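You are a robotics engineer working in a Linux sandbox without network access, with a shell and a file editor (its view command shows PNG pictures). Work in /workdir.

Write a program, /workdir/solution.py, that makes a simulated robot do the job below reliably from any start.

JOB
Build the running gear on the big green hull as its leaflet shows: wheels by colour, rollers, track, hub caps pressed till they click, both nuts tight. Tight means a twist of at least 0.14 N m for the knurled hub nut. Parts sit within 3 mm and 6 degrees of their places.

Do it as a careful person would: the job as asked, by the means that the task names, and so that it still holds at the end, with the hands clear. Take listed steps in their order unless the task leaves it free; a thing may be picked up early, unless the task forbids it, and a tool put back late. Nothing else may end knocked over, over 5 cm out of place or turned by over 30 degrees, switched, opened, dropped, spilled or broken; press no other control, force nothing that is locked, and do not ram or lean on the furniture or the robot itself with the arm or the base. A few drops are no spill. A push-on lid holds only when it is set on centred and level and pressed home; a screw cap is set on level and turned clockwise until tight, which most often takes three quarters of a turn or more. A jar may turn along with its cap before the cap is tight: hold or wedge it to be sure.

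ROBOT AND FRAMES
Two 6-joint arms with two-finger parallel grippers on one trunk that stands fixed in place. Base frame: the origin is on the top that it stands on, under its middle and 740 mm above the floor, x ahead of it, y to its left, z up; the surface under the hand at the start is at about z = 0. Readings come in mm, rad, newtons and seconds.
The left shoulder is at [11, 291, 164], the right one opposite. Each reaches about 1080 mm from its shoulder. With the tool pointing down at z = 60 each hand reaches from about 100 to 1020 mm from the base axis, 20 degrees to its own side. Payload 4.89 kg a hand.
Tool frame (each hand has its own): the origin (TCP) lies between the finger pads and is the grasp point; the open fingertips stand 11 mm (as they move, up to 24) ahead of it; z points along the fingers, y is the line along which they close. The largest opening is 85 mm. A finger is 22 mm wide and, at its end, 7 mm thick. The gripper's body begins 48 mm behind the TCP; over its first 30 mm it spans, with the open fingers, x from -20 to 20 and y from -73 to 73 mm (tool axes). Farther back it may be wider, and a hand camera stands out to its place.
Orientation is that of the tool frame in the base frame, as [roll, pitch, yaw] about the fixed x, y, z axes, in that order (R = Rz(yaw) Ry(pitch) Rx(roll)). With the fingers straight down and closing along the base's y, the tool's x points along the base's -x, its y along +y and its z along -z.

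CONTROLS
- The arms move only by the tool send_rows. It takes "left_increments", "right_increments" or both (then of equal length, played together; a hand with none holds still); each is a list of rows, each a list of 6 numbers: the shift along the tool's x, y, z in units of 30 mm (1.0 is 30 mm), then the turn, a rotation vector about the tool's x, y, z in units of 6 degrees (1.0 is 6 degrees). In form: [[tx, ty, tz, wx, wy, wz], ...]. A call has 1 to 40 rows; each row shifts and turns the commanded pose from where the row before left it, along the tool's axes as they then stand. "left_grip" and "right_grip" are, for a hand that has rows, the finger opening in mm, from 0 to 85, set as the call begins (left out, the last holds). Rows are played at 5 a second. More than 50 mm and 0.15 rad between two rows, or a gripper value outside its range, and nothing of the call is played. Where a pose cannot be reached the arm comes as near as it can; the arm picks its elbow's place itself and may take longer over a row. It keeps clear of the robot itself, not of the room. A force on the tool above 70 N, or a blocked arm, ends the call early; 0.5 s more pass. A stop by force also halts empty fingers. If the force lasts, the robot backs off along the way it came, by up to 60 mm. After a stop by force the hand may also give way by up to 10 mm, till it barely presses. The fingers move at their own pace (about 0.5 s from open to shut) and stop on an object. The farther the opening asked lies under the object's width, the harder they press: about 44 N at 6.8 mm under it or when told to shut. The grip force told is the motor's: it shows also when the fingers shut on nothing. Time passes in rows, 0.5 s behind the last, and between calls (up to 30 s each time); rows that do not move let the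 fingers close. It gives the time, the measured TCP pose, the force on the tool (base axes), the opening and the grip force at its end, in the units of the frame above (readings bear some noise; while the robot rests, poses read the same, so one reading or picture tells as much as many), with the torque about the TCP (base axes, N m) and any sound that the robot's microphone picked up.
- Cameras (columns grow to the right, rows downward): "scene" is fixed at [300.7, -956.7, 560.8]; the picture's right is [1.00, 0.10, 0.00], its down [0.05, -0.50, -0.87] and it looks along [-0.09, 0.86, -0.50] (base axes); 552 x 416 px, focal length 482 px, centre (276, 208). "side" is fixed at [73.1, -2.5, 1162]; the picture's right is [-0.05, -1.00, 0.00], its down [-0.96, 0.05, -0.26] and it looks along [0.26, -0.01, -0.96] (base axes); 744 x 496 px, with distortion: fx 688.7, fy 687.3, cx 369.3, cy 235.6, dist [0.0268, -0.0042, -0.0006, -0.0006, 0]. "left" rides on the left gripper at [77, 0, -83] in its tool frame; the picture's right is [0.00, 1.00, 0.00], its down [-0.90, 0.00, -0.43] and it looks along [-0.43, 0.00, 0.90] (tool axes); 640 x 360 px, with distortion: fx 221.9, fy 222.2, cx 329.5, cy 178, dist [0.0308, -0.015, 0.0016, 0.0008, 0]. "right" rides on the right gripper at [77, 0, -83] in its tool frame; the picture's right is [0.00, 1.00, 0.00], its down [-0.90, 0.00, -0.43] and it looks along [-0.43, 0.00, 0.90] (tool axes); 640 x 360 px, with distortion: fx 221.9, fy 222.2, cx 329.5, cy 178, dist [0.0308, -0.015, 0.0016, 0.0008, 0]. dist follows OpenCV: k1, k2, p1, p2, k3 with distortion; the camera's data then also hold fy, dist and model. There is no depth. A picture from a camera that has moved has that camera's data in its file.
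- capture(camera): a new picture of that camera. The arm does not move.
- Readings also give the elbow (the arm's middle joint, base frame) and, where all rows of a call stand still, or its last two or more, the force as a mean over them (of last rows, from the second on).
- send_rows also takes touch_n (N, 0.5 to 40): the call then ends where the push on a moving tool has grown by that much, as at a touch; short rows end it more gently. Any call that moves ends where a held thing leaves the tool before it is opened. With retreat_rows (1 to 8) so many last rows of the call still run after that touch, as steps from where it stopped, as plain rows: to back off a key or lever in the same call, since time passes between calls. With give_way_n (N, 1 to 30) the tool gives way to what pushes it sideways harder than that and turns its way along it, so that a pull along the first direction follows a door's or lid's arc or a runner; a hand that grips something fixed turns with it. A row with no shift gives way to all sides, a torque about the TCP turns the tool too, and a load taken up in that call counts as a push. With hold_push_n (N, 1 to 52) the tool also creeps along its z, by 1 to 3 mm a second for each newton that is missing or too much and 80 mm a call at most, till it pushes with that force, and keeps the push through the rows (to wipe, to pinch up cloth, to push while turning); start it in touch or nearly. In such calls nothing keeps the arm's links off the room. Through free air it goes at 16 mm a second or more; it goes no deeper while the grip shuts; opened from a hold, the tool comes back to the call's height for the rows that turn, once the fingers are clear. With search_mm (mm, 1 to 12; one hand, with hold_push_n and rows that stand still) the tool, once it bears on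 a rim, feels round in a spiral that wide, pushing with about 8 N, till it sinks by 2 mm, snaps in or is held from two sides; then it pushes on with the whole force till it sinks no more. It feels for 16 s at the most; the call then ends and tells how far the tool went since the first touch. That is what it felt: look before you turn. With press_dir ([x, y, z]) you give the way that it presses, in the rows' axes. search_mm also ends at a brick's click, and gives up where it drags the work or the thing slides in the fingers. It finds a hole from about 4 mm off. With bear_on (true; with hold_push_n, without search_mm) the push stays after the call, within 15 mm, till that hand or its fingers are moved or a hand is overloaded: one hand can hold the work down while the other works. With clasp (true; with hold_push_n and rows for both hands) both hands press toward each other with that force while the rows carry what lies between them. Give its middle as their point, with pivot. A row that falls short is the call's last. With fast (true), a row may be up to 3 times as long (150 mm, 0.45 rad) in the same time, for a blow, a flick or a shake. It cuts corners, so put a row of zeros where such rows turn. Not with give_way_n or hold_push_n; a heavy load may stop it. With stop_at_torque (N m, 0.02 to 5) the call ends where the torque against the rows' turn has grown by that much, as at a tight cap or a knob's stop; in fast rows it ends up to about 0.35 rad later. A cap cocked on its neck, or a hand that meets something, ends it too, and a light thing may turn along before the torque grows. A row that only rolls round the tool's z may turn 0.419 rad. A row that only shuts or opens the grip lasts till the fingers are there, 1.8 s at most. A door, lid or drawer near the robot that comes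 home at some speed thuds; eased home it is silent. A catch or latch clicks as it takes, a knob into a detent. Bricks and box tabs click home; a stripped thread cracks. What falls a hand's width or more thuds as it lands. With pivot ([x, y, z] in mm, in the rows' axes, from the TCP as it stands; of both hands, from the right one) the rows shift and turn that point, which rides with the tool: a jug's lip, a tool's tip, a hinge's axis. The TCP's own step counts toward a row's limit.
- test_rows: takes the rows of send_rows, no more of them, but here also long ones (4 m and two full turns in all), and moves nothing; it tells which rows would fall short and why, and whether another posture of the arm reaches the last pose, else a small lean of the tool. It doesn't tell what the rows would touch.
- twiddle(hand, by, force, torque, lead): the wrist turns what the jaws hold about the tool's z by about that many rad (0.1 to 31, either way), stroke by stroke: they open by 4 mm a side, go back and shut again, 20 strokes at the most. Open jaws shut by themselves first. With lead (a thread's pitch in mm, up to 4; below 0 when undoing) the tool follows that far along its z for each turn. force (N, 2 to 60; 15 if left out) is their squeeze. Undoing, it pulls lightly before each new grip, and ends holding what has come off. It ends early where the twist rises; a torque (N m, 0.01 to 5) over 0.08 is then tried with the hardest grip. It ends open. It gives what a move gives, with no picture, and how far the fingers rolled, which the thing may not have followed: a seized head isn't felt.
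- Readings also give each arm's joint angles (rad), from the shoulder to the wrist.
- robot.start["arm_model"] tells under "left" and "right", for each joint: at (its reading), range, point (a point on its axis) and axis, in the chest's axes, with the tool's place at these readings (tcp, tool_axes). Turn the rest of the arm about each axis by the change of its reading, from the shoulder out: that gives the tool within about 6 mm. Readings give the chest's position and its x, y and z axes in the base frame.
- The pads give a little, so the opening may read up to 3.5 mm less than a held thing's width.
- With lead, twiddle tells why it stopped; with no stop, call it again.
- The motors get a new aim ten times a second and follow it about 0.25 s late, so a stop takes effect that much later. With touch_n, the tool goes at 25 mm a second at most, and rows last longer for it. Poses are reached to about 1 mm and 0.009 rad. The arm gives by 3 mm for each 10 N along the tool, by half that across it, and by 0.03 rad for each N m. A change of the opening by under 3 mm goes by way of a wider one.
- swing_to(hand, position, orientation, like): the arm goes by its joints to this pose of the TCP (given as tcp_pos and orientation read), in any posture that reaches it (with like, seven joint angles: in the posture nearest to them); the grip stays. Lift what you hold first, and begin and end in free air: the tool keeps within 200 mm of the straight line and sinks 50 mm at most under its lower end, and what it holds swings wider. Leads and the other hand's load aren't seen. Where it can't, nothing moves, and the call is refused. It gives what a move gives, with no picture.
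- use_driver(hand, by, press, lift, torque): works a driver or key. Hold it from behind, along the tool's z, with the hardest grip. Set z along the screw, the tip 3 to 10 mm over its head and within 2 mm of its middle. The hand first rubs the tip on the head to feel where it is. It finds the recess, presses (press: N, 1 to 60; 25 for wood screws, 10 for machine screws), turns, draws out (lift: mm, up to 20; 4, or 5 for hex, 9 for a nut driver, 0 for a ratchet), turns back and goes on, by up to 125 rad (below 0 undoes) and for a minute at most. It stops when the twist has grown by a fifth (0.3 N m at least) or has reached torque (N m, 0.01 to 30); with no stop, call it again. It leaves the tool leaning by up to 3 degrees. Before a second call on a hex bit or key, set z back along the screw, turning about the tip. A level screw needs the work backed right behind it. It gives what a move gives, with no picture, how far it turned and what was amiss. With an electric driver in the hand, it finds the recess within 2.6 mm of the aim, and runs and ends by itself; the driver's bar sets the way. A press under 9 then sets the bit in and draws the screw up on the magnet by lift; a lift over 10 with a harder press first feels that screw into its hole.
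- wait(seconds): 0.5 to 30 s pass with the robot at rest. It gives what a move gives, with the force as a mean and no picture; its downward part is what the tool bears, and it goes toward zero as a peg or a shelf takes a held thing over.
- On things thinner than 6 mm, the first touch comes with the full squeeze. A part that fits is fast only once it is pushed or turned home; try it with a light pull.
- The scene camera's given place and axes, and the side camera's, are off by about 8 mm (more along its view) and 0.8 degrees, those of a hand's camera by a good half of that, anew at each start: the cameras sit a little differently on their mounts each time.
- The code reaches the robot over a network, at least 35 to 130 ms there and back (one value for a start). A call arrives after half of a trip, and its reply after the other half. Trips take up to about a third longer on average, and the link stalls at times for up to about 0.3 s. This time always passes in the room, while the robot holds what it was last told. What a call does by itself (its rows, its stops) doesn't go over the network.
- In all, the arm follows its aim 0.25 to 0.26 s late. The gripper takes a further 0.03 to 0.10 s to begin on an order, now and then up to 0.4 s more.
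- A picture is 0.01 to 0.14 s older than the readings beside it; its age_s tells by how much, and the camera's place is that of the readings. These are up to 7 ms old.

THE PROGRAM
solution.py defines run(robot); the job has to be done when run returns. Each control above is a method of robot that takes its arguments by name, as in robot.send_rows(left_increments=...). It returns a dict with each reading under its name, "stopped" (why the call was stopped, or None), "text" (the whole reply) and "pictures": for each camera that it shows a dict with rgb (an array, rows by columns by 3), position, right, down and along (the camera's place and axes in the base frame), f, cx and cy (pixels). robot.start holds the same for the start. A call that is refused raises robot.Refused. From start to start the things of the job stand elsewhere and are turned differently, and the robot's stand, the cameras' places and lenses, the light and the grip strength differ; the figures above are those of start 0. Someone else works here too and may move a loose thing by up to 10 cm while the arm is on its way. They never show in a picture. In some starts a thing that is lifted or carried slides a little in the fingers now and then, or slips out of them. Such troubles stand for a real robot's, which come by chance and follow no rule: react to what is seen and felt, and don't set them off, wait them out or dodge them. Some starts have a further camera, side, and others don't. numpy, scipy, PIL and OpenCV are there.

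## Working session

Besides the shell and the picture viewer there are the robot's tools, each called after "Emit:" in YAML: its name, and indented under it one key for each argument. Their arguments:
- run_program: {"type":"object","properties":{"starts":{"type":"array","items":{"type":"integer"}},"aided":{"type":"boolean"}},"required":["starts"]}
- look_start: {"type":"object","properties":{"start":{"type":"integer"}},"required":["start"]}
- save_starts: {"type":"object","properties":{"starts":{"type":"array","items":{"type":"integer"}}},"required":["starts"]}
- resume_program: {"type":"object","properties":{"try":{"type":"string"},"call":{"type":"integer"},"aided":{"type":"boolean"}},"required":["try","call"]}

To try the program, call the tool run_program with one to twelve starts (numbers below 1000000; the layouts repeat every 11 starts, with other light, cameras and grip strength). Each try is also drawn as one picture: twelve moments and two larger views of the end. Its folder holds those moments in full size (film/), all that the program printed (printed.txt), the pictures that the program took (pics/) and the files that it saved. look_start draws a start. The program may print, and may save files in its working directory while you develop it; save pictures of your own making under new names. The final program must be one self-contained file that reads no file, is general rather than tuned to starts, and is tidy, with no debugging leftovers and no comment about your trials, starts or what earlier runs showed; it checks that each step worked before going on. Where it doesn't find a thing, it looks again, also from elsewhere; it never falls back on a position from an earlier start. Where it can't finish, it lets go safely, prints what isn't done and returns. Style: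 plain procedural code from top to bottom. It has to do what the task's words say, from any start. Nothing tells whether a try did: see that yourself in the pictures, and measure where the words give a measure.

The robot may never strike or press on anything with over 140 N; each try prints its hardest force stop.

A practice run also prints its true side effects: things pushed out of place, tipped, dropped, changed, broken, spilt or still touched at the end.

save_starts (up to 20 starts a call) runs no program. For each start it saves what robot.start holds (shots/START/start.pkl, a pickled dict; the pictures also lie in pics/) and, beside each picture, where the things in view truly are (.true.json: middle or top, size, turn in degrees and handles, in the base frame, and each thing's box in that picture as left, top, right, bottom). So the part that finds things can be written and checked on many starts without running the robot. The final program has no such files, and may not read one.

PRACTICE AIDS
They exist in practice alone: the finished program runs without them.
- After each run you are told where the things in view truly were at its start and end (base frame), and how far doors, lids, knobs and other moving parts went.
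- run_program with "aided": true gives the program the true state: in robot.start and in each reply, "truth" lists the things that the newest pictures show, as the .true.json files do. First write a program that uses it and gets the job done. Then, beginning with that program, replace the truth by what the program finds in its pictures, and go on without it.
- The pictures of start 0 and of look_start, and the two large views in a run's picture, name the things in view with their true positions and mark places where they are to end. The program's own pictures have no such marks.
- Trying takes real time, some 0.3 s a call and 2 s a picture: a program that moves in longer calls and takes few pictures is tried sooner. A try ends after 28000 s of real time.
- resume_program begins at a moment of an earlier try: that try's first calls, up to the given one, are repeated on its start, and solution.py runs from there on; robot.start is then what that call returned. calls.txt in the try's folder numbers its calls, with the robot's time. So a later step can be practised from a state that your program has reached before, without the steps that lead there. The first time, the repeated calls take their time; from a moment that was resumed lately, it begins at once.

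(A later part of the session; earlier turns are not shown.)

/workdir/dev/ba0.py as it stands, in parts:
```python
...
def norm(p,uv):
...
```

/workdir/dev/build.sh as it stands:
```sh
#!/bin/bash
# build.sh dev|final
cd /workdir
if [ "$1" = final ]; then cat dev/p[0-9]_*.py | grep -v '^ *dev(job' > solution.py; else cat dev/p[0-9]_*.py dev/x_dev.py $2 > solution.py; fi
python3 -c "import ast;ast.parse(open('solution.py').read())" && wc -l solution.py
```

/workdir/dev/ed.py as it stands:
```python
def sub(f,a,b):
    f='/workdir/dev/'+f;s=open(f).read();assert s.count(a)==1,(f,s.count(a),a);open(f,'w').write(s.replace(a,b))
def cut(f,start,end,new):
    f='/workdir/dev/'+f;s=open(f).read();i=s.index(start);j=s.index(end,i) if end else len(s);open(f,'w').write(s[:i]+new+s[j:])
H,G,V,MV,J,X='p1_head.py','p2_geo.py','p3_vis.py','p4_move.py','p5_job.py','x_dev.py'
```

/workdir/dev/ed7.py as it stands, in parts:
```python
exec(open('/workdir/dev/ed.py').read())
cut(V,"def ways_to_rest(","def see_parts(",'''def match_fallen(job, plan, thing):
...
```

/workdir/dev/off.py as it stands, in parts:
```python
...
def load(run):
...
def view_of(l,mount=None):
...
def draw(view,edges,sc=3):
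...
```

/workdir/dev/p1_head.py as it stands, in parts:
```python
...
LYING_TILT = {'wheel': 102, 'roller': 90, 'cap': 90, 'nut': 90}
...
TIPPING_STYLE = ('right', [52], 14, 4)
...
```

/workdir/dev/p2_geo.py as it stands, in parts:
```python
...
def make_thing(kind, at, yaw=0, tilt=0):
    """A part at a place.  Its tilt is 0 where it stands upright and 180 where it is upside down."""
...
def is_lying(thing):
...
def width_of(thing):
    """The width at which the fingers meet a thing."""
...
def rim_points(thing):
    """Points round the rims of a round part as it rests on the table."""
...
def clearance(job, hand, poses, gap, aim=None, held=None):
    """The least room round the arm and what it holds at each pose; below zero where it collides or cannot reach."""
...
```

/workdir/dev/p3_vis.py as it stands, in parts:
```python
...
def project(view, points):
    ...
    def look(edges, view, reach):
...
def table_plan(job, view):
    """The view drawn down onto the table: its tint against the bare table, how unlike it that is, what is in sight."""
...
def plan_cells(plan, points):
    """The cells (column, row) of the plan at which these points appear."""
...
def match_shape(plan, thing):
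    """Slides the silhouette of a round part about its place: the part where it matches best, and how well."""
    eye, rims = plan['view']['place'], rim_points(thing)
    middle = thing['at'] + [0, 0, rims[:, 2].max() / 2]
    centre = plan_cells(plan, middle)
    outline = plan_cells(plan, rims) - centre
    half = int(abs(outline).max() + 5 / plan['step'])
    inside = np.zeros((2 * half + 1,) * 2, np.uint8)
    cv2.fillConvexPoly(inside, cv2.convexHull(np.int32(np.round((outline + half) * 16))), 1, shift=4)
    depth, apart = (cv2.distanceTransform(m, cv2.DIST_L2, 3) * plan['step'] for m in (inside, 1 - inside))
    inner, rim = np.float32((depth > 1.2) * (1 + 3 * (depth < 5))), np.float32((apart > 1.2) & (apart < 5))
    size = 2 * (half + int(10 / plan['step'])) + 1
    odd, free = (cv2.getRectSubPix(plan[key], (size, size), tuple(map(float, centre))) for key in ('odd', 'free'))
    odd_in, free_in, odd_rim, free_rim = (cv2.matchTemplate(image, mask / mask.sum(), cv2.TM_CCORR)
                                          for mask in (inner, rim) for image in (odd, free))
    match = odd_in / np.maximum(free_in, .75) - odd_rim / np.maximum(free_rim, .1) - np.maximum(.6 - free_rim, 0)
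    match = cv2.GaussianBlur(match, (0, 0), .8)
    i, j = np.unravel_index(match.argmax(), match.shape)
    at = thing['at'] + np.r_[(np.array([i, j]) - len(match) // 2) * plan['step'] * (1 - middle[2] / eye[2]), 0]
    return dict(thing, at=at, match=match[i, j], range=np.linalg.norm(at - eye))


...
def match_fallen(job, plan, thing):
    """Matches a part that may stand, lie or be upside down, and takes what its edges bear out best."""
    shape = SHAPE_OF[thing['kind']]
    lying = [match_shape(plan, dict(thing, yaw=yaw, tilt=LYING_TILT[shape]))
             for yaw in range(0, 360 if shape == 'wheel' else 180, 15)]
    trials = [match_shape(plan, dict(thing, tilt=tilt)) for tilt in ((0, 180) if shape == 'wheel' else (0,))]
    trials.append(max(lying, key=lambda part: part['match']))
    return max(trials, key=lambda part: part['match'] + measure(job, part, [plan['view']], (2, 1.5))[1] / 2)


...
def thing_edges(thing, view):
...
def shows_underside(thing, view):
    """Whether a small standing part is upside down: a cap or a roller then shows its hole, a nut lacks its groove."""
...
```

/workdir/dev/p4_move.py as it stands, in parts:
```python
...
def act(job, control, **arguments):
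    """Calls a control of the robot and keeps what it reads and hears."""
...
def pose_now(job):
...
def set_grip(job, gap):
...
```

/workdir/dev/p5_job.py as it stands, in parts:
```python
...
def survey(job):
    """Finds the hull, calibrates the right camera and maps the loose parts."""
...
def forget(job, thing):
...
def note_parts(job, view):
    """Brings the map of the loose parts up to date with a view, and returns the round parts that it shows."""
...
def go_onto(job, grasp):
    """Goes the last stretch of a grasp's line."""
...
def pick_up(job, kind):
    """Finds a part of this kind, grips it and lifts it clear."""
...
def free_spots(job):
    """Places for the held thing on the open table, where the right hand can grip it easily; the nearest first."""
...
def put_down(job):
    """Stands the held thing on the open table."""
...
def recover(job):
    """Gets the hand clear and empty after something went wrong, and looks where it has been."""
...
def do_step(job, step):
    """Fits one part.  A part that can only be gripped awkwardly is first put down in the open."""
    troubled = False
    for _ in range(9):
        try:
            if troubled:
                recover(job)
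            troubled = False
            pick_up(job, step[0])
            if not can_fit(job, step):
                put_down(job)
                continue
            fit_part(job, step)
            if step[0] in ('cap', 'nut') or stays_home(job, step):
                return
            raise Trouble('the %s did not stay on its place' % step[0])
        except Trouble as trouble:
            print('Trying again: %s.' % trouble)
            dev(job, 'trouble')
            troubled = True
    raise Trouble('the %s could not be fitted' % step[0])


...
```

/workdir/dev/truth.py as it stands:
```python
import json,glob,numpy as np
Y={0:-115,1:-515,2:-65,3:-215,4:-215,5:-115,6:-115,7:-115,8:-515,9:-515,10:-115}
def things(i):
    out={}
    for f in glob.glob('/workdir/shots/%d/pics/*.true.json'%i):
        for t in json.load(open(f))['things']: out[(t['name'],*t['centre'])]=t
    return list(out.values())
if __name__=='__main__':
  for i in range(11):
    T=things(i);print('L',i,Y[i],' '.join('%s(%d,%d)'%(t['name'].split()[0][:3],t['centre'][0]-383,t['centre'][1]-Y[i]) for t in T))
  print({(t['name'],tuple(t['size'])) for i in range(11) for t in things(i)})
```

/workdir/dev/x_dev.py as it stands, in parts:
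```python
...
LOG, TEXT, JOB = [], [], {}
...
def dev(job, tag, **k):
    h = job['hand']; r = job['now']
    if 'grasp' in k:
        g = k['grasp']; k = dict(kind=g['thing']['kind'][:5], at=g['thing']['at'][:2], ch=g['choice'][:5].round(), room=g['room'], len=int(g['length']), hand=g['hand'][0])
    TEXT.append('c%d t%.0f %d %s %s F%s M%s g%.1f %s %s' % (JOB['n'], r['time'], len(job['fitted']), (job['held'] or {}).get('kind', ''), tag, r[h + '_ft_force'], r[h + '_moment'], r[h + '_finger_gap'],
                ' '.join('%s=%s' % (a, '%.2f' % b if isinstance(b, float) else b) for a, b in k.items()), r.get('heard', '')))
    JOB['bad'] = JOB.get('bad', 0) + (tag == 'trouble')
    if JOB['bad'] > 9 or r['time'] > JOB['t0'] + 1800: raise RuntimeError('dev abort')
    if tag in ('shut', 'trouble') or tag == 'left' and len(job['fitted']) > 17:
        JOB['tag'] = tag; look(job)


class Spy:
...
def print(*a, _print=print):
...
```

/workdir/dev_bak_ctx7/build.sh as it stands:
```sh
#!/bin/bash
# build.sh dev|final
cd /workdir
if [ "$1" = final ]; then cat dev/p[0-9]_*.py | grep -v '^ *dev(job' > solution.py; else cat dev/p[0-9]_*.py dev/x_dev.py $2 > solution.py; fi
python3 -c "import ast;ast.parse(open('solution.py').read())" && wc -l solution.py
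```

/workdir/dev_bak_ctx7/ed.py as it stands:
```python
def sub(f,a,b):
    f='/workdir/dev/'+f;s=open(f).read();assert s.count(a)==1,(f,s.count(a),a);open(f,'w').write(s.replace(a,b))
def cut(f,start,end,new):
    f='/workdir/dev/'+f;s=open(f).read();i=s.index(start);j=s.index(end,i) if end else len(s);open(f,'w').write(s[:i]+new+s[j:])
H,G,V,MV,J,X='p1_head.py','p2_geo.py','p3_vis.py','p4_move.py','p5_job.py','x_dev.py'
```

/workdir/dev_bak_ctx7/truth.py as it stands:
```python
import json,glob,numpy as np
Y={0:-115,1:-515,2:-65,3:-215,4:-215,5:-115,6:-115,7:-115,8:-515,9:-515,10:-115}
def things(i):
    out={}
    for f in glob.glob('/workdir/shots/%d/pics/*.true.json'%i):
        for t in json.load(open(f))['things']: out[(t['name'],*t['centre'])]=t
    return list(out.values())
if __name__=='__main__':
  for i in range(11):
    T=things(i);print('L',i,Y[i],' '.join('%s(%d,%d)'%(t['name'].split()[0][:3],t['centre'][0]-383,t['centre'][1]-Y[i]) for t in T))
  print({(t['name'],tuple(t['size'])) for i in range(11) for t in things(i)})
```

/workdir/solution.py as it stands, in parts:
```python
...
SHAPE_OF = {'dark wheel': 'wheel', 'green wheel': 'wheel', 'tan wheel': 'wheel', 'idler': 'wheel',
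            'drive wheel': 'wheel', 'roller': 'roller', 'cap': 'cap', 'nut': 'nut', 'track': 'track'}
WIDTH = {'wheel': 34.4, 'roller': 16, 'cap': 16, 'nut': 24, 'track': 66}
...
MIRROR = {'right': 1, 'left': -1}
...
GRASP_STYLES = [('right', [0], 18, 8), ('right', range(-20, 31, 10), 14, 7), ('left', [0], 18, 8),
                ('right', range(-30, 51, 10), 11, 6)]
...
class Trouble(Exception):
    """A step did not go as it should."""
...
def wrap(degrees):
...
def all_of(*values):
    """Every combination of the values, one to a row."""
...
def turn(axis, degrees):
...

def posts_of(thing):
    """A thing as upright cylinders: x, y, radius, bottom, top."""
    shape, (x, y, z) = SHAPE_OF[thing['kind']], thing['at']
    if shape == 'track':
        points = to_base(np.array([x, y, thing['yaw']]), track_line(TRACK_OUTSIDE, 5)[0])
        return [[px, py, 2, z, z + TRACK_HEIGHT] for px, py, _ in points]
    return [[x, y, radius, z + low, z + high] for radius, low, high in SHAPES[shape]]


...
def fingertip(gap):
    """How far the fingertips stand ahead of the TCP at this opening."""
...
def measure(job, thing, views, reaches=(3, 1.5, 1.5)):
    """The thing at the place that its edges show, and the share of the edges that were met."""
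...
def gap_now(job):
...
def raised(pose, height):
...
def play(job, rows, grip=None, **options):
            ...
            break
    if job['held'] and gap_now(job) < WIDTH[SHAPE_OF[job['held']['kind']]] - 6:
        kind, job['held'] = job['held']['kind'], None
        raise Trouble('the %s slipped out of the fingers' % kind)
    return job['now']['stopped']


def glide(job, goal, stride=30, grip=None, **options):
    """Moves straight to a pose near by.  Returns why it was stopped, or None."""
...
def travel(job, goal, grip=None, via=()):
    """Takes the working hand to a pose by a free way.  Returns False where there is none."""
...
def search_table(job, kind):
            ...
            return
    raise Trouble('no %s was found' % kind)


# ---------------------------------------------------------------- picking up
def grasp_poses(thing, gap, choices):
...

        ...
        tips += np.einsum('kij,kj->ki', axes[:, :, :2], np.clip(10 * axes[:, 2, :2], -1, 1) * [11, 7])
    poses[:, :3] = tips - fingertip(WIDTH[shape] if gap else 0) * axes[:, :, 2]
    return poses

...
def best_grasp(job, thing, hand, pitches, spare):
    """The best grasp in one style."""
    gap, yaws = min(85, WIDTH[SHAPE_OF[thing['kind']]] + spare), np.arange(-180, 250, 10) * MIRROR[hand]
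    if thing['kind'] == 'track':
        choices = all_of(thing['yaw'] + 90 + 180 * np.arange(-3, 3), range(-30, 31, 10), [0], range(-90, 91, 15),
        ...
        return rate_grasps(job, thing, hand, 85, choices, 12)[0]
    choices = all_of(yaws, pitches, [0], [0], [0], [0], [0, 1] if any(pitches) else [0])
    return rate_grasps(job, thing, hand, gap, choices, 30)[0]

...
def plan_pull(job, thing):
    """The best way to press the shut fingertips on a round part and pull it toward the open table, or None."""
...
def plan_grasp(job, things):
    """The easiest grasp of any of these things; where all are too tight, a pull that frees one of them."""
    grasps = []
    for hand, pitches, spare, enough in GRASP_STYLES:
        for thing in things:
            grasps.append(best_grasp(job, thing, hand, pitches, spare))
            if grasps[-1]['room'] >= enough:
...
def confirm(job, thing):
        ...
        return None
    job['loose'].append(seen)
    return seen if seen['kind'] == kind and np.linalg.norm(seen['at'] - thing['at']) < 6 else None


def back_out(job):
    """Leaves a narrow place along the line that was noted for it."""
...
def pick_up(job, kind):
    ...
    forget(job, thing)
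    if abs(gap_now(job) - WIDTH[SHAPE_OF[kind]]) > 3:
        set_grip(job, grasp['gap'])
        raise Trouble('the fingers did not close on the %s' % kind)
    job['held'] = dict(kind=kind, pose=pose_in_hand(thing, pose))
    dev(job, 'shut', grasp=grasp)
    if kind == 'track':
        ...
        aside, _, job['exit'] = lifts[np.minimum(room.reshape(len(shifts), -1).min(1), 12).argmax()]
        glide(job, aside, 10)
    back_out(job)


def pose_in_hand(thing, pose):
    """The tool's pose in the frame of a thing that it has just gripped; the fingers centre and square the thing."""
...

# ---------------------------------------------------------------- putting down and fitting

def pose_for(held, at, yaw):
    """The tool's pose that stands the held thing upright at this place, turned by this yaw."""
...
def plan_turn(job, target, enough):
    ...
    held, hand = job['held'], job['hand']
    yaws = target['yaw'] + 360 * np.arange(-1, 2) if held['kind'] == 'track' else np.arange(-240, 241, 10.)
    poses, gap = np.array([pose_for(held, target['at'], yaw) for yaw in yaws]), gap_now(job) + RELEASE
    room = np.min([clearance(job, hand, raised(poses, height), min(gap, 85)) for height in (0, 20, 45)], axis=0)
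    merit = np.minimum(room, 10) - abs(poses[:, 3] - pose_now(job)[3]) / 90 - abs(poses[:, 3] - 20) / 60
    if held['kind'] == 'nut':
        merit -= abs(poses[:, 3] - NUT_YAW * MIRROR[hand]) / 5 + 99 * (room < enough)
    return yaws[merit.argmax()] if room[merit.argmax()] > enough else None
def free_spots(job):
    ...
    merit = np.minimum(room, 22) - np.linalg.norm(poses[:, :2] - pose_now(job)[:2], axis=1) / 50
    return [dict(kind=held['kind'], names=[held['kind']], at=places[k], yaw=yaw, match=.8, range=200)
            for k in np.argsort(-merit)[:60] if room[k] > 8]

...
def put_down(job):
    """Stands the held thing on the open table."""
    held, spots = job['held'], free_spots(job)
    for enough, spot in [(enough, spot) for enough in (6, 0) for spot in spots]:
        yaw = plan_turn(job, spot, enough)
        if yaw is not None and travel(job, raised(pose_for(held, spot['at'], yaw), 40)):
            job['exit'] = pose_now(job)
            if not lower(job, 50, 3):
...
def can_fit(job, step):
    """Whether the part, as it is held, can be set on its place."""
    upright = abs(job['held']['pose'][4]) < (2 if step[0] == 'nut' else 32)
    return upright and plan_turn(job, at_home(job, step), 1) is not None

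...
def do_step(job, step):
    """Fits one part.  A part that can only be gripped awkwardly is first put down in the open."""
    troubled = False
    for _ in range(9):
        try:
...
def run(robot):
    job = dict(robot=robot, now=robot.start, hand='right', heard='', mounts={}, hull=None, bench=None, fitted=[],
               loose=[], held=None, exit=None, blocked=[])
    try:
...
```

```bash
cd /workdir; cp solution.py /workdir/solution_ctx7_dev.py; cat > /tmp/e.py <<'EOF'
exec(open('/workdir/dev/ed.py').read())
sub(V,"""    trials.append(max(lying, key=lambda part: part['match']))
    return max(trials, key=lambda part: part['match'] + measure(job, part, [plan['view']], (2, 1.5))[1] / 2)
""","""    trials = sorted(trials + [max(lying, key=lambda part: part['match'])], key=lambda part: -part['match'])
    close = [part for part in trials if part['match'] > max(trials[0]['match'] - .2, .55)]
    if len(close) < 2:
        return trials[0]
    return max(close, key=lambda part: part['match'] + measure(job, part, [plan['view']], (2, 1.5))[1] / 2)
""")
sub(MV,"""        kind, job['held'] = job['held']['kind'], None
""","""        kind, job['held'] = job['held']['kind'], None
        job['fallen'][SHAPE_OF[kind]] = kind
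""")
sub(J,"""            return
    raise Trouble('no %s was found' % kind)
""","""            return
    job['fallen'][SHAPE_OF[kind]] = kind
    raise Trouble('no %s was found' % kind)
""")
sub(J,"fingertip(WIDTH[shape] if gap else 0)","fingertip(width_of(thing) if gap else 0)")
sub(J,"""    gap, yaws = min(85, WIDTH[SHAPE_OF[thing['kind']]] + spare), np.arange(-180, 250, 10) * MIRROR[hand]
""","""    gap, yaws, offset = min(85, width_of(thing) + spare), np.arange(-180, 250, 10) * MIRROR[hand], 0
""")
sub(J,"""    choices = all_of(yaws, pitches, [0], [0], [0], [0], [0, 1] if any(pitches) else [0])
""","""    if is_lying(thing):
        yaws, offset = thing['yaw'] + 360 * np.arange(-1, 2), -6 * (SHAPE_OF[thing['kind']] == 'wheel')
    choices = all_of(yaws, pitches, [0], [offset], [0], [0], [0, 1] if any(pitches) else [0])
""")
sub(J,'''    """The easiest grasp of any of these things; where all are too tight, a pull that frees one of them."""
    grasps = []
    for hand, pitches, spare, enough in GRASP_STYLES:
''','''    """The easiest grasp of any of these things; where all are too tight, a pull that frees one of them."""
    upright, grasps = [thing for thing in things if not thing['tilt']], []
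    things = upright or things
    for hand, pitches, spare, enough in GRASP_STYLES if upright else [TIPPING_STYLE] + GRASP_STYLES:
''')
sub(J,"""    for thing in things:
        press = plan_pull(job, thing) if""","""    for thing in upright:
        press = plan_pull(job, thing) if""")
sub(J,"""    job['loose'].append(seen)
    return seen if seen['kind'] == kind and np.linalg.norm(seen['at'] - thing['at']) < 6 else None
""","""    if seen['kind'] in job['fallen'] and not is_lying(seen):
        seen['tilt'] = 180 * shows_underside(seen, view)
    job['loose'].append(seen)
    turned = seen['tilt'] != thing['tilt'] or is_lying(seen) and abs(wrap(seen['yaw'] - thing['yaw'])) > 10
    return seen if seen['kind'] == kind and np.linalg.norm(seen['at'] - thing['at']) < 6 and not turned else None
""")
sub(J,"""    if abs(gap_now(job) - WIDTH[SHAPE_OF[kind]]) > 3:
""","""    if not WIDTH[SHAPE_OF[kind]] - 3 < gap_now(job) < width_of(thing) + 3:
""")
sub(J,"""    job['held'] = dict(kind=kind, pose=pose_in_hand(thing, pose))
""","""    job['held'] = dict(kind=kind, tilt=thing['tilt'], pose=pose_in_hand(thing, pose))
""")
sub(J,"""        glide(job, aside, 10)
    back_out(job)
""","""        glide(job, aside, 10)
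    back_out(job)
    if thing['tilt'] and grasp['choice'][1] in TIPPING_STYLE[1]:
        job['held'] = tipped(job['held'])
""")
sub(J,"""# ---------------------------------------------------------------- putting down and fitting
""",'''def tipped(held):
    """The held part counted as tipped one step, from upside down to lying or from lying to upright."""
    tilt = LYING_TILT[SHAPE_OF[held['kind']]] if held['tilt'] == 180 else 0
    before, after = ([0, 0, middle_height(make_thing(held['kind'], [0, 0, 0], 0, t))] for t in (held['tilt'], tilt))
    place = turn('y', tilt - held['tilt']) @ (held['pose'][:3] - before) + after
    return dict(held, tilt=tilt, pose=np.r_[place, 0, held['pose'][4] + tilt - held['tilt'], 0])


# ---------------------------------------------------------------- putting down and fitting
''')
sub(G,"""def posts_of(thing):
""","""def middle_height(thing):
    return rim_points(thing)[:, 2].max() / 2


def posts_of(thing):
""")
sub(V,"[0, 0, rims[:, 2].max() / 2]","[0, 0, middle_height(thing)]")
sub(J,"""    yaws = target['yaw'] + 360 * np.arange(-1, 2) if held['kind'] == 'track' else np.arange(-240, 241, 10.)
""","""    yaws = np.arange(40, 141, 10.) if is_lying(held) else np.arange(-240, 241, 10.)
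    if held['kind'] == 'track':
        yaws = target['yaw'] + 360 * np.arange(-1, 2)
""")
sub(J,"""    if held['kind'] == 'nut':
        merit -=""","""    if held['kind'] == 'nut' and target['at'][2] > 0:
        merit -=""")
sub(J,"""    return [dict(kind=held['kind'], names=[held['kind']], at=places[k], yaw=yaw, match=.8, range=200)
""","""    return [dict(make_thing(held['kind'], places[k], yaw, held['tilt']), names=[held['kind']], match=.8, range=200)
""")
sub(J,'''    """Stands the held thing on the open table."""
''','''    """Sets the held thing on the open table; one that is not yet upright, where there is room to tip it."""
''')
sub(J,"""        if yaw is not None and travel(job, raised(pose_for(held, spot['at'], yaw), 40)):
""","""        if yaw is None:
            continue
        spot = dict(spot, yaw=yaw)
        if enough and spot['tilt'] and best_grasp(job, spot, *TIPPING_STYLE[:3])['room'] < enough:
            continue
        if travel(job, raised(pose_for(held, spot['at'], yaw), 40)):
""")
sub(J,"""    upright = abs(job['held']['pose'][4]) < (2 if step[0] == 'nut' else 32)
""","""    upright = not job['held']['tilt'] and abs(job['held']['pose'][4]) < (2 if step[0] == 'nut' else 32)
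""")
sub(J,"""    troubled = False
    for _ in range(9):""","""    troubled = False
    for _ in range(12):""")
sub(J,"loose=[], held=None, exit=None, blocked=[])","loose=[], fallen={}, held=None, exit=None, blocked=[])")
EOF
python3 /tmp/e.py; python3 dev/t66.py 0 2 2>&1 | cut -c1-150
```

```text
0 21 nut true ?  | nut tilt 0 yaw -0 m0.90 s1.00  2.6s
0 22 nut true ?  | nut tilt 0 yaw 0 m0.95 s0.79  1.7s
0 25 roller true (90, 103.0)  | roller tilt 90 yaw 12 m0.97 s0.89 [0.8 0.2] 2.2s
0 30 idler true (180, -81.0)  | idler tilt 102 yaw 335 m0.91 s0.66 [-1.5 -0.7] 3.4s
0 31 idler true (180, -81.0)  | idler tilt 180 yaw -0 m0.98 s0.54 [-0.8 -0. ] 4.6s
0 34 tan wheel true (180, -93.0)  | tan wheel tilt 180 yaw 0 m0.75 s0.73 [0.  1.4] 3.8s
0 35 tan wheel true (180, -93.0)  | tan wheel tilt 180 yaw -0 m0.84 s1.00 [ 0.4 -0.3] 4.9s
0 38 green wheel true (180, -172.0)  | green wheel tilt 180 yaw 0 m0.96 s0.69 [0.1 0.5] 4.8s
0 39 green wheel true (180, -172.0)  | green wheel tilt 180 yaw 0 m0.97 s0.54 [-0.1 -0.6] 4.1s
0 42 dark wheel true (0, -51.0)  | dark wheel tilt 0 yaw -0 m0.98 s0.80 [ 0.1 -0.1] 2.6s
0 45 cap true (0, 73.0)  | cap tilt 0 yaw -0 m0.68 s0.68 [-0.3  0.5] 2.9s
0 46 cap true (0, 73.0)  | cap tilt 0 yaw 0 m0.72 s0.91 [-0.2  0. ] 3.4s
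0 51 cap true (90, -115.0)  | cap tilt 0 yaw 0 m0.61 s0.71 [-0.8  0.7] 2.3s
0 54 drive wheel true (180, -109.0)  | drive wheel tilt 180 yaw -0 m0.63 s0.71 [0.4 1.1] 6.1s
0 55 drive wheel true (180, -109.0)  | drive wheel tilt 180 yaw -0 m0.93 s0.62 [0.2 0. ] 3.0s
2 21 nut true ?  | nut tilt 0U yaw -0 m0.97 s1.00  2.9s
2 22 nut true ?  | nut tilt 0U yaw 0 m0.94 s1.00  3.7s
2 28 roller true (90, -88.0)  | roller tilt 90 yaw 2 m0.94 s1.00 [-1.1 -0.7] 4.3s
2 34 cap true ?  | cap tilt 0U yaw -0 m0.97 s1.00  2.6s
2 37 green wheel true (0, 85.0)  | green wheel tilt 0 yaw 0 m0.98 s0.77 [ 0.3 -0.5] 3.6s
2 38 green wheel true (0, 85.0)  | green wheel tilt 0 yaw -0 m0.94 s0.73 [ 0.4 -0.3] 3.1s
2 41 dark wheel true (0, 73.0)  | dark wheel tilt 0 yaw -0 m0.98 s0.89 [-0.4  0.3] 2.5s
2 45 cap true ?  4.0s
2 46 cap true ?  | cap tilt 90 yaw 44 m0.75 s0.47  3.7s
2 51 cap true (180, -86.0)  | cap tilt 0U yaw -0 m0.92 s0.97 [1.1 0.8] 3.0s
2 52 cap true (180, -86.0)  | cap tilt 0U yaw 0 m0.91 s0.75 [-0.1  0.6] 3.7s
2 55 cap true (180, -170.0)  | cap tilt 0U yaw -0 m0.93 s0.80 [0.7 0.2] 4.0s
2 56 cap true (180, -170.0)  | cap tilt 0U yaw 0 m0.97 s0.78 [ 0.3 -0.9] 4.1s
2 60 dark wheel true ?  2.9s
2 61 dark wheel true ?  2.4s
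2 65 tan wheel true ?  3.0s
2 66 tan wheel true ?  4.2s
```

```bash
cd /workdir; cat > /tmp/e.py <<'EOF'
exec(open('/workdir/dev/ed.py').read())
sub(MV,"""        job['fallen'][SHAPE_OF[kind]] = kind
""","")
sub(J,"""    job['fallen'][SHAPE_OF[kind]] = kind
    raise Trouble('no %s was found' % kind)
""","""    raise Trouble('no %s was found' % kind)
""")
sub(J,"""            dev(job, 'trouble')
""","""            dev(job, 'trouble')
            job['fallen'][SHAPE_OF[step[0]]] = step[0]
""")
sub(X,"ch=g['choice'][:5].round(),","ch=g['choice'][:5].round(), tilt=g['thing']['tilt'],")
EOF
python3 /tmp/e.py
cat > dev/e7.py <<'EOF'

def run(robot):
    global plan_grasp
    job = dict(robot=Spy(robot), now=robot.start, hand='right', heard='', mounts={}, hull=None, bench=None, fitted=[], loose=[], fallen={}, held=None, exit=None, blocked=[])
    JOB.update(n=0, t0=0, real={}); out = open('probe.txt', 'w')
    def P(*a): out.write(' '.join(map(str, a)) + '\n'); out.flush()
    rng = np.random.default_rng(int(abs(robot.start['right_tcp_pos'][0]) * 10 + robot.start['pictures']['right']['rgb'].sum() % 1000))
    _plan = plan_grasp; FOCUS = [None]
    def plan_grasp(job, things):
        return _plan(job, sorted(things, key=lambda t: np.linalg.norm(t['at'][:2] - FOCUS[0][:2]))[:1])
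    def truth(at):
        T = LOG[-1]['truth'] or []
        return [(t['name'][:6], t['centre'], t['yaw'], t['tilt']) for t in T if np.linalg.norm(np.subtract(t['centre'][:2], at[:2])) < 25]
    try:
        survey(job)
        kinds = ['nut', 'cap', 'roller', rng.choice(['idler', 'green wheel', 'dark wheel']), rng.choice(['drive wheel', 'tan wheel'])]
        for count, kind in enumerate(kinds):
            try:
                gs = [best_grasp(job, th, 'right', [52] if count < 4 else [-30], 14) for th in job['loose'] if th['kind'] == kind]
                grasp = max(gs, key=lambda g: g['merit']); th = grasp['thing']
                if grasp['room'] < 4: P('skip', kind); continue
                outside = grasp['pose'] + grasp['length'] * grasp['direction']
                if not travel(job, outside, grasp['gap']): P('no way'); continue
                go_onto(job, grasp); pose = pose_now(job); set_grip(job, 0); forget(job, th)
                if abs(gap_now(job) - WIDTH[SHAPE_OF[kind]]) > 3: P('missed', kind); set_grip(job, 50); back_out(job); continue
                job['held'] = dict(kind=kind, tilt=180, pose=pose_in_hand(th, pose)); back_out(job)
                if count < 4:
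                    job['held'] = tipped(job['held']); put_down(job); FOCUS[0] = job['loose'][-1]['at']
                else:
                    job['held']['tilt'] = 0; spot = free_spots(job)[0]
                    poses = np.array([[*spot['at'][:2], 60, yaw, 75, 0] for yaw in range(-180, 181, 20)], float)
                    room = clearance(job, 'right', poses, 60); j = (np.minimum(room, 20) - abs(poses[:, 3] - pose_now(job)[3]) / 50).argmax()
                    if not travel(job, poses[j]): P('no drop'); put_down(job); continue
                    job['held'] = None; set_grip(job, 60); act(job, 'wait', seconds=1); FOCUS[0] = spot['at']
                    travel(job, np.r_[spot['at'][:2] + [60, 0], 230, 0, 10, 0], 85)
                    job['fallen'][SHAPE_OF[kind]] = kind; note_parts(job, look(job))
                job['fallen'][SHAPE_OF[kind]] = kind
                P(kind, 'upset at', FOCUS[0], 't', job['now']['time'], 'n', JOB['n'])
                for _ in range(7):
                    try:
                        pick_up(job, kind); h = job['held']
                        P('   picked', truth(FOCUS[0]), 'now tilt', h['tilt'], h['pose'], 'gap', gap_now(job), 'n', JOB['n'])
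                        ok = not h['tilt'] and abs(h['pose'][4]) < 32
                        put_down(job); FOCUS[0] = job['loose'][-1]['at']
                        if ok: break
                    except Trouble as e:
                        P('   trouble', e); recover(job)
                P('   end', job['now']['time'], job['heard']); job['heard'] = ''
            except Trouble as e:
                P('trouble', e); job['held'] = None; job['exit'] = None; glide(job, raised(pose_now(job), 60), grip=50)
    except Exception:
        P(traceback.format_exc())
    out.close(); pickle.dump(LOG, open('log.pkl', 'wb')); pickle.dump(JOB.get('calls'), open('calls.pkl', 'wb')); open('log.txt', 'w').write('\n'.join(TEXT) + '\n')
EOF
dev/build.sh dev dev/e7.py
```

```text
1851 solution.py
```

Emit:
run_program:
  starts: [0,1,3]
  aided: true

```text
start 0: the program ran to its end; ended at 854 s after 501 calls; force stops 0; side effects: none; picture: runs/019_start0/film.png
truly, at the start (base frame, mm): road wheel middle [337.0, 326.0, 10.0], turned -165.0 degrees; road wheel middle [140.0, 126.0, 10.0], turned -51.0 degrees; road wheel middle [432.0, 238.0, 10.0], turned 128.0 degrees; road wheel middle [507.0, 42.0, 10.0], turned 69.0 degrees; road wheel middle [318.0, 162.0, 10.0], turned -13.0 degrees; road wheel middle [165.0, 268.0, 10.0], turned 171.0 degrees; idler wheel middle [445.0, 160.0, 10.0], turned 135.0 degrees; toothed drive wheel middle [591.0, 237.0, 10.0], turned -69.0 degrees; return roller middle [480.0, -253.0, 10.0], turned -127.0 degrees; return roller middle [448.0, -438.0, 10.0], turned 99.0 degrees; return roller middle [433.0, -383.0, 10.0], turned 131.0 degrees; moulded track middle [226.0, -117.0, 9.0], turned -78.0 degrees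; hub cap middle [182.0, -340.0, 6.0], turned -177.0 degrees; hub cap middle [231.0, -378.0, 6.0], turned -57.0 degrees; hub cap middle [270.0, -403.0, 6.0], turned -145.0 degrees; hub cap middle [312.0, -361.0, 6.0], turned -91.0 degrees
truly, at the end (base frame, mm): road wheel middle [337.0, 326.0, 10.0], turned -165.0 degrees; road wheel middle [221.0, 164.0, 10.0], turned -18.0 degrees; road wheel middle [142.0, 165.0, 10.0], turned -153.0 degrees; road wheel middle [507.0, 42.0, 10.0], turned 69.0 degrees; road wheel middle [318.0, 162.0, 10.0], turned -13.0 degrees; road wheel middle [165.0, 268.0, 10.0], turned 171.0 degrees; idler wheel middle [445.0, 160.0, 10.0], turned 135.0 degrees; toothed drive wheel middle [591.0, 237.0, 10.0], turned -69.0 degrees; return roller middle [480.0, -253.0, 10.0], turned -127.0 degrees; return roller middle [448.0, -438.0, 10.0], turned 99.0 degrees; return roller middle [263.0, 105.0, 10.0], turned -146.0 degrees; moulded track middle [226.0, -117.0, 9.0], turned -78.0 degrees; hub cap middle [182.0, -340.0, 6.0], turned -177.0 degrees; hub cap middle [231.0, -378.0, 6.0], turned -57.0 degrees; hub cap middle [270.0, -403.0, 6.0], turned -145.0 degrees; hub cap middle [312.0, -361.0, 6.0], turned -91.0 degrees

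start 1: the program ran to its end; ended at 1125 s after 605 calls; force stops 0; side effects: none; picture: runs/019_start1/film.png
truly, at the start (base frame, mm): road wheel middle [174.0, -258.0, 10.0], turned -92.0 degrees; road wheel middle [149.0, -183.0, 10.0], turned 165.0 degrees; road wheel middle [290.0, -205.0, 10.0], turned -90.0 degrees; road wheel middle [417.0, -253.0, 10.0], turned -98.0 degrees; road wheel middle [353.0, -265.0, 10.0], turned -92.0 degrees; road wheel middle [151.0, -93.0, 10.0], turned 59.0 degrees; idler wheel middle [547.0, -252.0, 10.0], turned 2.0 degrees; toothed drive wheel middle [423.0, -100.0, 10.0], turned -159.0 degrees; return roller middle [304.0, -746.0, 10.0], turned -95.0 degrees; return roller middle [405.0, -804.0, 10.0], turned -21.0 degrees; return roller middle [362.0, -763.0, 10.0], turned -28.0 degrees; moulded track middle [240.0, -513.0, 9.0], turned -91.0 degrees; hub cap middle [155.0, -633.0, 6.0], turned -171.0 degrees; hub cap middle [96.0, -771.0, 6.0], turned -124.0 degrees; hub cap middle [151.0, -726.0, 6.0], turned 95.0 degrees; hub cap middle [279.0, -810.0, 6.0], turned 69.0 degrees
truly, at the end (base frame, mm): road wheel middle [174.0, -258.0, 10.0], turned -92.0 degrees; road wheel middle [204.0, -155.0, 10.0], turned -165.0 degrees; road wheel middle [283.0, -236.0, 19.0], turned 5.0 degrees; road wheel middle [417.0, -253.0, 10.0], turned -98.0 degrees; road wheel middle [353.0, -265.0, 10.0], turned -92.0 degrees; road wheel middle [143.0, -134.0, 10.0], turned 79.0 degrees; idler wheel middle [547.0, -252.0, 10.0], turned 2.0 degrees; toothed drive wheel middle [423.0, -100.0, 10.0], turned -159.0 degrees; return roller middle [304.0, -746.0, 10.0], turned -95.0 degrees; return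 roller middle [262.0, -895.0, 10.0], turned -12.0 degrees; return roller middle [362.0, -763.0, 10.0], turned -28.0 degrees; moulded track middle [240.0, -513.0, 9.0], turned -91.0 degrees; hub cap middle [155.0, -633.0, 6.0], turned -171.0 degrees; hub cap middle [96.0, -771.0, 6.0], turned -124.0 degrees; hub cap middle [151.0, -726.0, 6.0], turned 95.0 degrees; hub cap middle [265.0, -815.0, 6.0], turned 29.0 degrees

start 3: the program ran to its end; ended at 759 s after 428 calls; force stops 2, the hardest at 70 N; side effects: none; picture: runs/019_start3/film.png
truly, at the start (base frame, mm): road wheel middle [484.0, 120.0, 10.0], turned 138.0 degrees; road wheel middle [284.0, -18.0, 10.0], turned 129.0 degrees; road wheel middle [380.0, 125.0, 10.0], turned -103.0 degrees; road wheel middle [428.0, 48.0, 10.0], turned -12.0 degrees; road wheel middle [264.0, 84.0, 10.0], turned -108.0 degrees; road wheel middle [186.0, 133.0, 10.0], turned -162.0 degrees; idler wheel middle [562.0, 77.0, 10.0], turned -130.0 degrees; toothed drive wheel middle [488.0, 202.0, 10.0], turned -131.0 degrees; return roller middle [437.0, -462.0, 10.0], turned -74.0 degrees; return roller middle [385.0, -467.0, 10.0], turned -72.0 degrees; return roller middle [501.0, -597.0, 10.0], turned 71.0 degrees; moulded track middle [175.0, -201.0, 9.0], turned 84.0 degrees; hub cap middle [279.0, -450.0, 6.0], turned 27.0 degrees; hub cap middle [222.0, -431.0, 6.0], turned -14.0 degrees; hub cap middle [370.0, -548.0, 6.0], turned -149.0 degrees; hub cap middle [254.0, -314.0, 6.0], turned 72.0 degrees
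truly, at the end (base frame, mm): road wheel middle [484.0, 120.0, 10.0], turned 138.0 degrees; road wheel middle [284.0, -18.0, 10.0], turned 129.0 degrees; road wheel middle [380.0, 125.0, 10.0], turned -103.0 degrees; road wheel middle [428.0, 48.0, 10.0], turned -12.0 degrees; road wheel middle [264.0, 84.0, 10.0], turned -108.0 degrees; road wheel middle [186.0, 133.0, 10.0], turned -162.0 degrees; idler wheel middle [144.0, 105.0, 10.0], turned -66.0 degrees; toothed drive wheel middle [224.0, 45.0, 10.0], turned 50.0 degrees; return roller middle [244.0, -215.0, 10.0], turned 50.0 degrees; return roller middle [385.0, -467.0, 10.0], turned -72.0 degrees; return roller middle [501.0, -597.0, 10.0], turned 71.0 degrees; moulded track middle [175.0, -201.0, 9.0], turned 84.0 degrees; hub cap middle [279.0, -450.0, 6.0], turned 27.0 degrees; hub cap middle [222.0, -431.0, 6.0], turned -14.0 degrees; hub cap middle [370.0, -548.0, 6.0], turned -149.0 degrees; hub cap middle [254.0, -314.0, 6.0], turned 72.0 degrees
```

```bash
cd /workdir; for s in 0 1 3; do echo == $s; cut -c1-190 runs/019_start$s/probe.txt; done
```

```text
== 0
nut upset at [283.4 -15.2   0. ] t 114.6 n 75
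   picked [] now tilt 0 [-13.3   0.   17.3   0.  -37.8   0. ] gap 24.0 n 86
   picked [] now tilt 90 [-20.9   0.   24.    0.  -38.    0. ] gap 23.7 n 107
   picked [] now tilt 0 [-13.6   0.   17.3   0.  -38.1   0. ] gap 23.6 n 125
   picked [] now tilt 0 [-0.   0.  26.6  0.  -0.2  0. ] gap 23.8 n 140
   end 232.8 
cap upset at [263.3 104.8   0. ] t 270.9 n 165
   picked [] now tilt 0 [-19.3   0.   17.4   0.  -37.8   0. ] gap 16.5 n 193
   picked [] now tilt 90 [-20.9   0.   20.1   0.  -38.    0. ] gap 15.9 n 214
   picked [] now tilt 0 [-18.6   0.   18.2   0.  -37.9   0. ] gap 16.1 n 232
   picked [] now tilt 0 [ 0.5  0.  26.5  0.   0.1  0. ] gap 16.1 n 252
   end 409.8 
roller upset at [263.3 104.8   0. ] t 450.9 n 279
   picked [('return', [265.0, 107.0, 8.0], 130.0, 90)] now tilt 0 [-21.5   0.   21.7   0.  -37.9   0. ] gap 16.0 n 294
   picked [('return', [265.0, 105.0, 10.0], 65.0, 180)] now tilt 90 [-20.    0.   20.6   0.  -37.7   0. ] gap 16.0 n 321
   picked [('return', [256.0, 98.0, 8.0], 130.0, 90)] now tilt 0 [-20.7   0.   21.6   0.  -37.9   0. ] gap 16.0 n 339
   picked [('return', [262.0, 107.0, 10.0], -166.0, 0)] now tilt 0 [-0.6  0.  30.9  0.  -0.2  0. ] gap 15.8 n 354
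   end 587.0 
green wheel upset at [163.3 144.8   0. ] t 619.2 n 374
   picked [('road w', [161.0, 136.0, 19.0], -27.0, 101)] now tilt 102 [-5.5  0.  29.3  0.  -0.2  0. ] gap 40.6 n 422
   picked [('road w', [224.0, 163.0, 19.0], 119.0, 102)] now tilt 0 [ -9.7   0.   11.7   0.  -50.1   0. ] gap 40.7 n 441
   picked [('road w', [224.0, 165.0, 10.0], -38.0, 0)] now tilt 0 [ 0.1  0.  29.3  0.   0.1  0. ] gap 33.9 n 460
   end 788.1 
tan wheel upset at [163.3 144.8   0. ] t 823.6 n 485
   picked [] now tilt 0 [ 1.1  0.  31.9  0.  10.   0. ] gap 33.7 n 496
   end 854.0 
== 1
nut upset at [ 183.3 -895.1    0. ] t 109.9 n 74
   picked [] now tilt 0 [-14.1   0.   16.7   0.  -38.1   0. ] gap 23.7 n 85
   picked [] now tilt 90 [-20.8   0.   23.9   0.  -38.    0. ] gap 23.9 n 103
   picked [] now tilt 0 [-14.5   0.   17.3   0.  -38.    0. ] gap 24.2 n 121
   picked [] now tilt 0 [ 0.5  0.  26.9  0.   0.2  0. ] gap 24.4 n 138
   end 211.4 
cap upset at [ 163.3 -815.1    0. ] t 243.8 n 161
   picked [('hub ca', [164.0, -821.0, 9.0], 129.0, 90)] now tilt 0 [-18.2   0.   16.9   0.  -37.9   0. ] gap 16.0 n 172
   picked [('hub ca', [180.0, -797.0, 6.0], -175.0, 180)] now tilt 90 [-20.6   0.   19.8   0.  -37.9   0. ] gap 16.0 n 198
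   picked [('hub ca', [244.0, -896.0, 10.0], -22.0, 90)] now tilt 0 [-18.6   0.   18.1   0.  -38.    0. ] gap 16.1 n 215
   picked [('hub ca', [259.0, -812.0, 6.0], 9.0, 0)] now tilt 0 [ 0.8  0.  27.   0.  -0.1  0. ] gap 15.9 n 233
   end 360.9 
roller upset at [ 243.3 -895.1    0. ] t 386.3 n 251
   picked [('return', [239.0, -895.0, 9.0], 161.0, 90)] now tilt 0 [-21.7   0.   22.3   0.  -38.    0. ] gap 15.9 n 265
   picked [('return', [264.0, -899.0, 10.0], -178.0, 180)] now tilt 90 [-20.4   0.   20.    0.  -38.1   0. ] gap 16.1 n 285
   picked [('return', [241.0, -896.0, 8.0], -14.0, 90)] now tilt 0 [-22.2   0.   21.5   0.  -38.2   0. ] gap 16.0 n 304
   picked [('return', [262.0, -896.0, 10.0], -32.0, 0)] now tilt 0 [-0.2  0.  29.9  0.   0.1  0. ] gap 16.0 n 321
   end 510.1 
green wheel upset at [ 223.3 -195.1    0. ] t 547.3 n 344
   picked [] now tilt 102 [-16.3   0.   34.9   0.  -26.2   0. ] gap 40.9 n 362
   picked [('road w', [222.0, -195.0, 19.0], -142.0, 102)] now tilt 0 [ -9.4   0.   11.8   0.  -50.1   0. ] gap 41.0 n 380
   picked [('road w', [206.0, -148.0, 10.0], 176.0, 0)] now tilt 0 [ 0.   0.  30.2  0.  -0.1  0. ] gap 34.4 n 404
   end 665.5 
tan wheel upset at [ 263.3 -195.1    0. ] t 694.2 n 428
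   picked [('road w', [287.0, -194.0, 10.0], -113.0, 180)] now tilt 102 [-17.8   0.   35.    0.  -26.1   0. ] gap 40.4 n 444
   trouble the hand did not get to a tan wheel
   trouble the hand did not get to a tan wheel
   picked [('road w', [283.0, -236.0, 19.0], 5.0, 102)] now tilt 0 [ 0.6  0.  29.2  0.  -0.1  0. ] gap 34.3 n 600
   end 1125.0 
== 3
nut upset at [ 283.  -235.1    0. ] t 119.3 n 77
   picked [] now tilt 0 [-13.9   0.   17.3   0.  -37.8   0. ] gap 24.0 n 88
   picked [] now tilt 90 [-20.8   0.   24.8   0.  -37.9   0. ] gap 24.1 n 115
   picked [] now tilt 0 [-13.9   0.   17.    0.  -38.2   0. ] gap 24.1 n 132
   picked [] now tilt 0 [ 0.6  0.  26.4  0.  -0.1  0. ] gap 23.9 n 145
   end 237.2 
cap upset at [ 283.  -235.1    0. ] t 278.6 n 172
   picked [] now tilt 90 [-21.2   0.   19.8   0.  -38.1   0. ] gap 15.9 n 196
   picked [] now tilt 0 [-17.6   0.   17.4   0.  -37.8   0. ] gap 15.9 n 215
   picked [] now tilt 0 [ 0.2  0.  26.9  0.  -0.2  0. ] gap 15.9 n 230
   end 379.1 
roller upset at [ 243.  -215.2    0. ] t 412.3 n 249
   picked [('return', [244.0, -215.0, 8.0], 29.0, 90)] now tilt 0 [-21.4   0.   21.1   0.  -37.8   0. ] gap 16.1 n 261
   picked [('return', [244.0, -216.0, 10.0], -32.0, 180)] now tilt 90 [-20.1   0.   20.9   0.  -38.2   0. ] gap 16.0 n 287
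   picked [('return', [247.0, -225.0, 8.0], 19.0, 90)] now tilt 0 [-22.8   0.   21.6   0.  -37.8   0. ] gap 15.9 n 305
   picked [('return', [243.0, -221.0, 10.0], 30.0, 0)] now tilt 0 [-0.7  0.  31.1  0.  -0.1  0. ] gap 16.2 n 319
   end 548.6 
idler upset at [222.9  44.8   0. ] t 581.7 n 339
   picked [] now tilt 102 [-16.6   0.   34.4   0.  -26.1   0. ] gap 40.9 n 355
   picked [('idler ', [224.0, 42.0, 19.0], 115.0, 102)] now tilt 0 [ -8.9   0.   11.4   0.  -50.1   0. ] gap 40.5 n 374
   picked [('idler ', [144.0, 91.0, 10.0], -86.0, 0)] now tilt 0 [ 0.2  0.  28.5  0.   0.   0. ] gap 34.4 n 394
   end 695.0 
drive wheel upset at [222.9  44.8   0. ] t 723.2 n 414
   picked [] now tilt 0 [-0.3  0.  29.6  0.   0.   0. ] gap 34.3 n 423
   end 759.3 
```

```bash
cd /workdir; grep -n -B2 -A2 '   ! .*\(70\|force\)' runs/019_start3/log.txt | cut -c1-230 | head -30; echo; grep -v '   ! ' runs/019_start1/log.txt | awk -F'[c ]' '$2>440' | cut -c1-200 | head -14
```

```text
9-c120 t190 0  plan F[-0.1, 0.3, 0.6] M[0.0, 0.01, -0.04] g31.6 kind=nut at=[ 283.  -115.1] ch=[100.  52.   0.   0.   0.] tilt=90 room=10.05 len=60 hand=r 
10-c130 t206 0 nut shut F[-0.1, 0.5, 0.2] M[0.0, 0.0, -0.01] g24.1 kind=nut at=[ 279.8 -116.4] ch=[100.  52.   0.   0.   0.] tilt=90 room=10.05 len=60 hand=r 
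11:c135   ! stopped in row 8 (right hand): the force on the tool passed its limit at 70 N (the readings are from after the {}
12-c135 t214 0 nut put F[0.2, 0.3, 0.5] M[0.01, -0.02, 0.02] g24.1 foot=8.78 at=[ 263.  -115.2    0. ] 
13-c137 t217 0  plan F[0.5, 0.2, 0.4] M[-0.01, 0.01, -0.02] g31.9 kind=nut at=[ 263.  -115.2] ch=[0. 0. 0. 0. 0.] tilt=0 room=13.09 len=60 hand=r 
--
19-c183 t296 0  plan F[-0.8, -0.2, 0.3] M[0.0, -0.04, -0.04] g33.9 kind=cap at=[ 286.9 -250.6] ch=[90. 52.  0.  0.  0.] tilt=180 room=11.08 len=60 hand=r 
20-c194 t317 0 cap shut F[0.1, -0.6, -0.3] M[-0.01, -0.01, -0.04] g15.9 kind=cap at=[ 285.5 -251.4] ch=[90. 52.  0.  0.  0.] tilt=180 room=11.08 len=60 hand=r 
21:c199   ! stopped in row 9 (right hand): the force on the tool passed its limit at 70 N (the readings are from after the {}
22-c199 t325 0 cap put F[-1.0, -1.1, -0.5] M[0.05, -0.02, -0.02] g15.9 foot=6.25 at=[ 283.  -195.1    0. ] 
23-c201 t327 0  plan F[-0.6, -1.1, 0.3] M[-0.03, 0.01, -0.03] g24.5 kind=cap at=[ 283.  -195.1] ch=[100.  52.   0.   0.   0.] tilt=90 room=9.47 len=60 hand=r 

c442 t724 0 tan wheel shut F[0.2, 1.0, 0.9] M[-0.01, 0.01, -0.01] g40.4 kind=tan w at=[ 285.6 -193.9] ch=[ 0. 52.  0.  0.  0.] tilt=180 room=11.10 len=60 hand=r 
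c447 t734 0 tan wheel put F[-1.1, -0.4, 0.5] M[-0.01, -0.02, 0.03] g40.4 foot=-3.10 at=[ 283.3 -235.1    0. ] 
c449 t737 0  plan F[-0.1, -0.4, -0.6] M[-0.02, 0.01, 0.03] g48.3 kind=tan w at=[ 283.3 -235.1] ch=[100.  52.   0.  -6.   0.] tilt=102 room=9.28 len=60 hand=r 
c455 t748 0  plan F[-0.3, 0.6, -0.4] M[0.01, 0.02, 0.01] g54.3 kind=tan w at=[ 283.4 -234. ] ch=[-132.    0.    0.   -6.    0.] tilt=102 room=11.33 len=60 hand=r 
c461 t765 0  plan F[-0.6, 0.3, 0.5] M[0.03, 0.0, -0.04] g58.3 kind=tan w at=[ 282.9 -236.9] ch=[97. 52.  0. -6.  0.] tilt=102 room=9.28 len=60 hand=r 
c467 t780 0  plan F[-0.3, -0.2, -0.4] M[0.02, 0.0, -0.01] g54.5 kind=tan w at=[ 283.3 -233.5] ch=[-133.    0.    0.   -6.    0.] tilt=102 room=11.33 len=60 hand=r 
c473 t797 0  plan F[0.3, 0.5, -0.2] M[0.01, 0.02, -0.01] g58.6 kind=tan w at=[ 282.7 -237.4] ch=[98. 52.  0. -6.  0.] tilt=102 room=9.28 len=60 hand=r 
c479 t813 0  plan F[-0.5, 0.2, 0.7] M[-0.01, 0.03, 0.04] g54.5 kind=tan w at=[ 283.2 -233.3] ch=[-132.    0.    0.   -6.    0.] tilt=102 room=11.33 len=60 hand=r 
c485 t828 0  plan F[0.9, 0.8, 0.1] M[0.0, -0.01, 0.02] g58.2 kind=tan w at=[ 282.9 -237.4] ch=[98. 52.  0. -6.  0.] tilt=102 room=9.28 len=60 hand=r 
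c491 t844 0  plan F[0.5, 0.5, -0.7] M[-0.01, 0.0, 0.01] g54.3 kind=tan w at=[ 283.4 -233.5] ch=[-132.    0.    0.   -6.    0.] tilt=102 room=11.33 len=60 hand=r 
c500 t862 0  plan F[-0.6, -0.2, -0.2] M[0.01, 0.04, 0.03] g45.2 kind=tan w at=[ 282.7 -237. ] ch=[97. 52.  0. -6.  0.] tilt=102 room=9.28 len=60 hand=r 
c506 t880 0  plan F[0.3, 0.4, -0.4] M[-0.01, -0.02, -0.01] g54.3 kind=tan w at=[ 283.6 -233.7] ch=[-133.    0.    0.   -6.    0.] tilt=102 room=11.33 len=60 hand=r 
c512 t897 0  plan F[0.0, -0.5, 0.1] M[0.0, 0.02, 0.0] g58.3 kind=tan w at=[ 283.8 -236.7] ch=[97. 52.  0. -6.  0.] tilt=102 room=9.28 len=60 hand=r 
c518 t912 0  plan F[0.3, -0.1, -0.7] M[0.0, 0.02, -0.02] g54.4 kind=tan w at=[ 283.6 -233.5] ch=[-133.    0.    0.   -6.    0.] tilt=102 room=11.33 len=60 hand=r 
```

```bash
cd /workdir; cat > dev/t67.py <<'EOF'
exec(open('/workdir/dev/off.py').read())
L=load('/workdir/runs/019_start1'); ims=[]
for l in L:
    if 450<l['n']<462 and l['tag']=='confirm':
        v=view_of(l); job=l['job']; plan=table_plan(job,v)
        th=make_thing('tan wheel',[283,-236,0],95,102)
        print(l['n'],v['place'],[(y,round(float(match_shape(plan,dict(th,yaw=y))['match']),2),round(measure(job,match_shape(plan,dict(th,yaw=y)),[v],(2,1.5))[1],2)) for y in (75,90,105,210,225,240,270)])
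        a=draw(v,thing_edges(th,v),4); u=project(v,th['at']+[0,0,20]); u=np.int32(np.array(a.shape[1::-1])-u*4)
        c=plan_cells(plan,th['at']+[0,0,20]); o=cv2.getRectSubPix(plan['odd'],(100,100),tuple(map(float,c)))
        ims.append(np.hstack([cv2.getRectSubPix(a,(400,400),tuple(map(float,u))),cv2.resize(np.uint8(np.dstack([o]*3)*255),(400,400))]))
cv2.imwrite('/tmp/a.png',np.vstack(ims))
EOF
python3 dev/t67.py
```

```text
454 [ 266.27 -168.02  181.35] [(75, 0.51, np.float64(0.37)), (90, 0.62, np.float64(0.29)), (105, 0.68, np.float64(0.58)), (210, 0.66, np.float64(0.45)), (225, 0.76, np.float64(0.47)), (240, 0.71, np.float64(0.4)), (270, 0.68, np.float64(0.45))]
460 [ 342.96 -175.03  174.32] [(75, 0.62, np.float64(0.35)), (90, 0.74, np.float64(0.56)), (105, 0.72, np.float64(0.56)), (210, 0.55, np.float64(0.52)), (225, 0.56, np.float64(0.29)), (240, 0.55, np.float64(0.27)), (270, 0.62, np.float64(0.27))]
```

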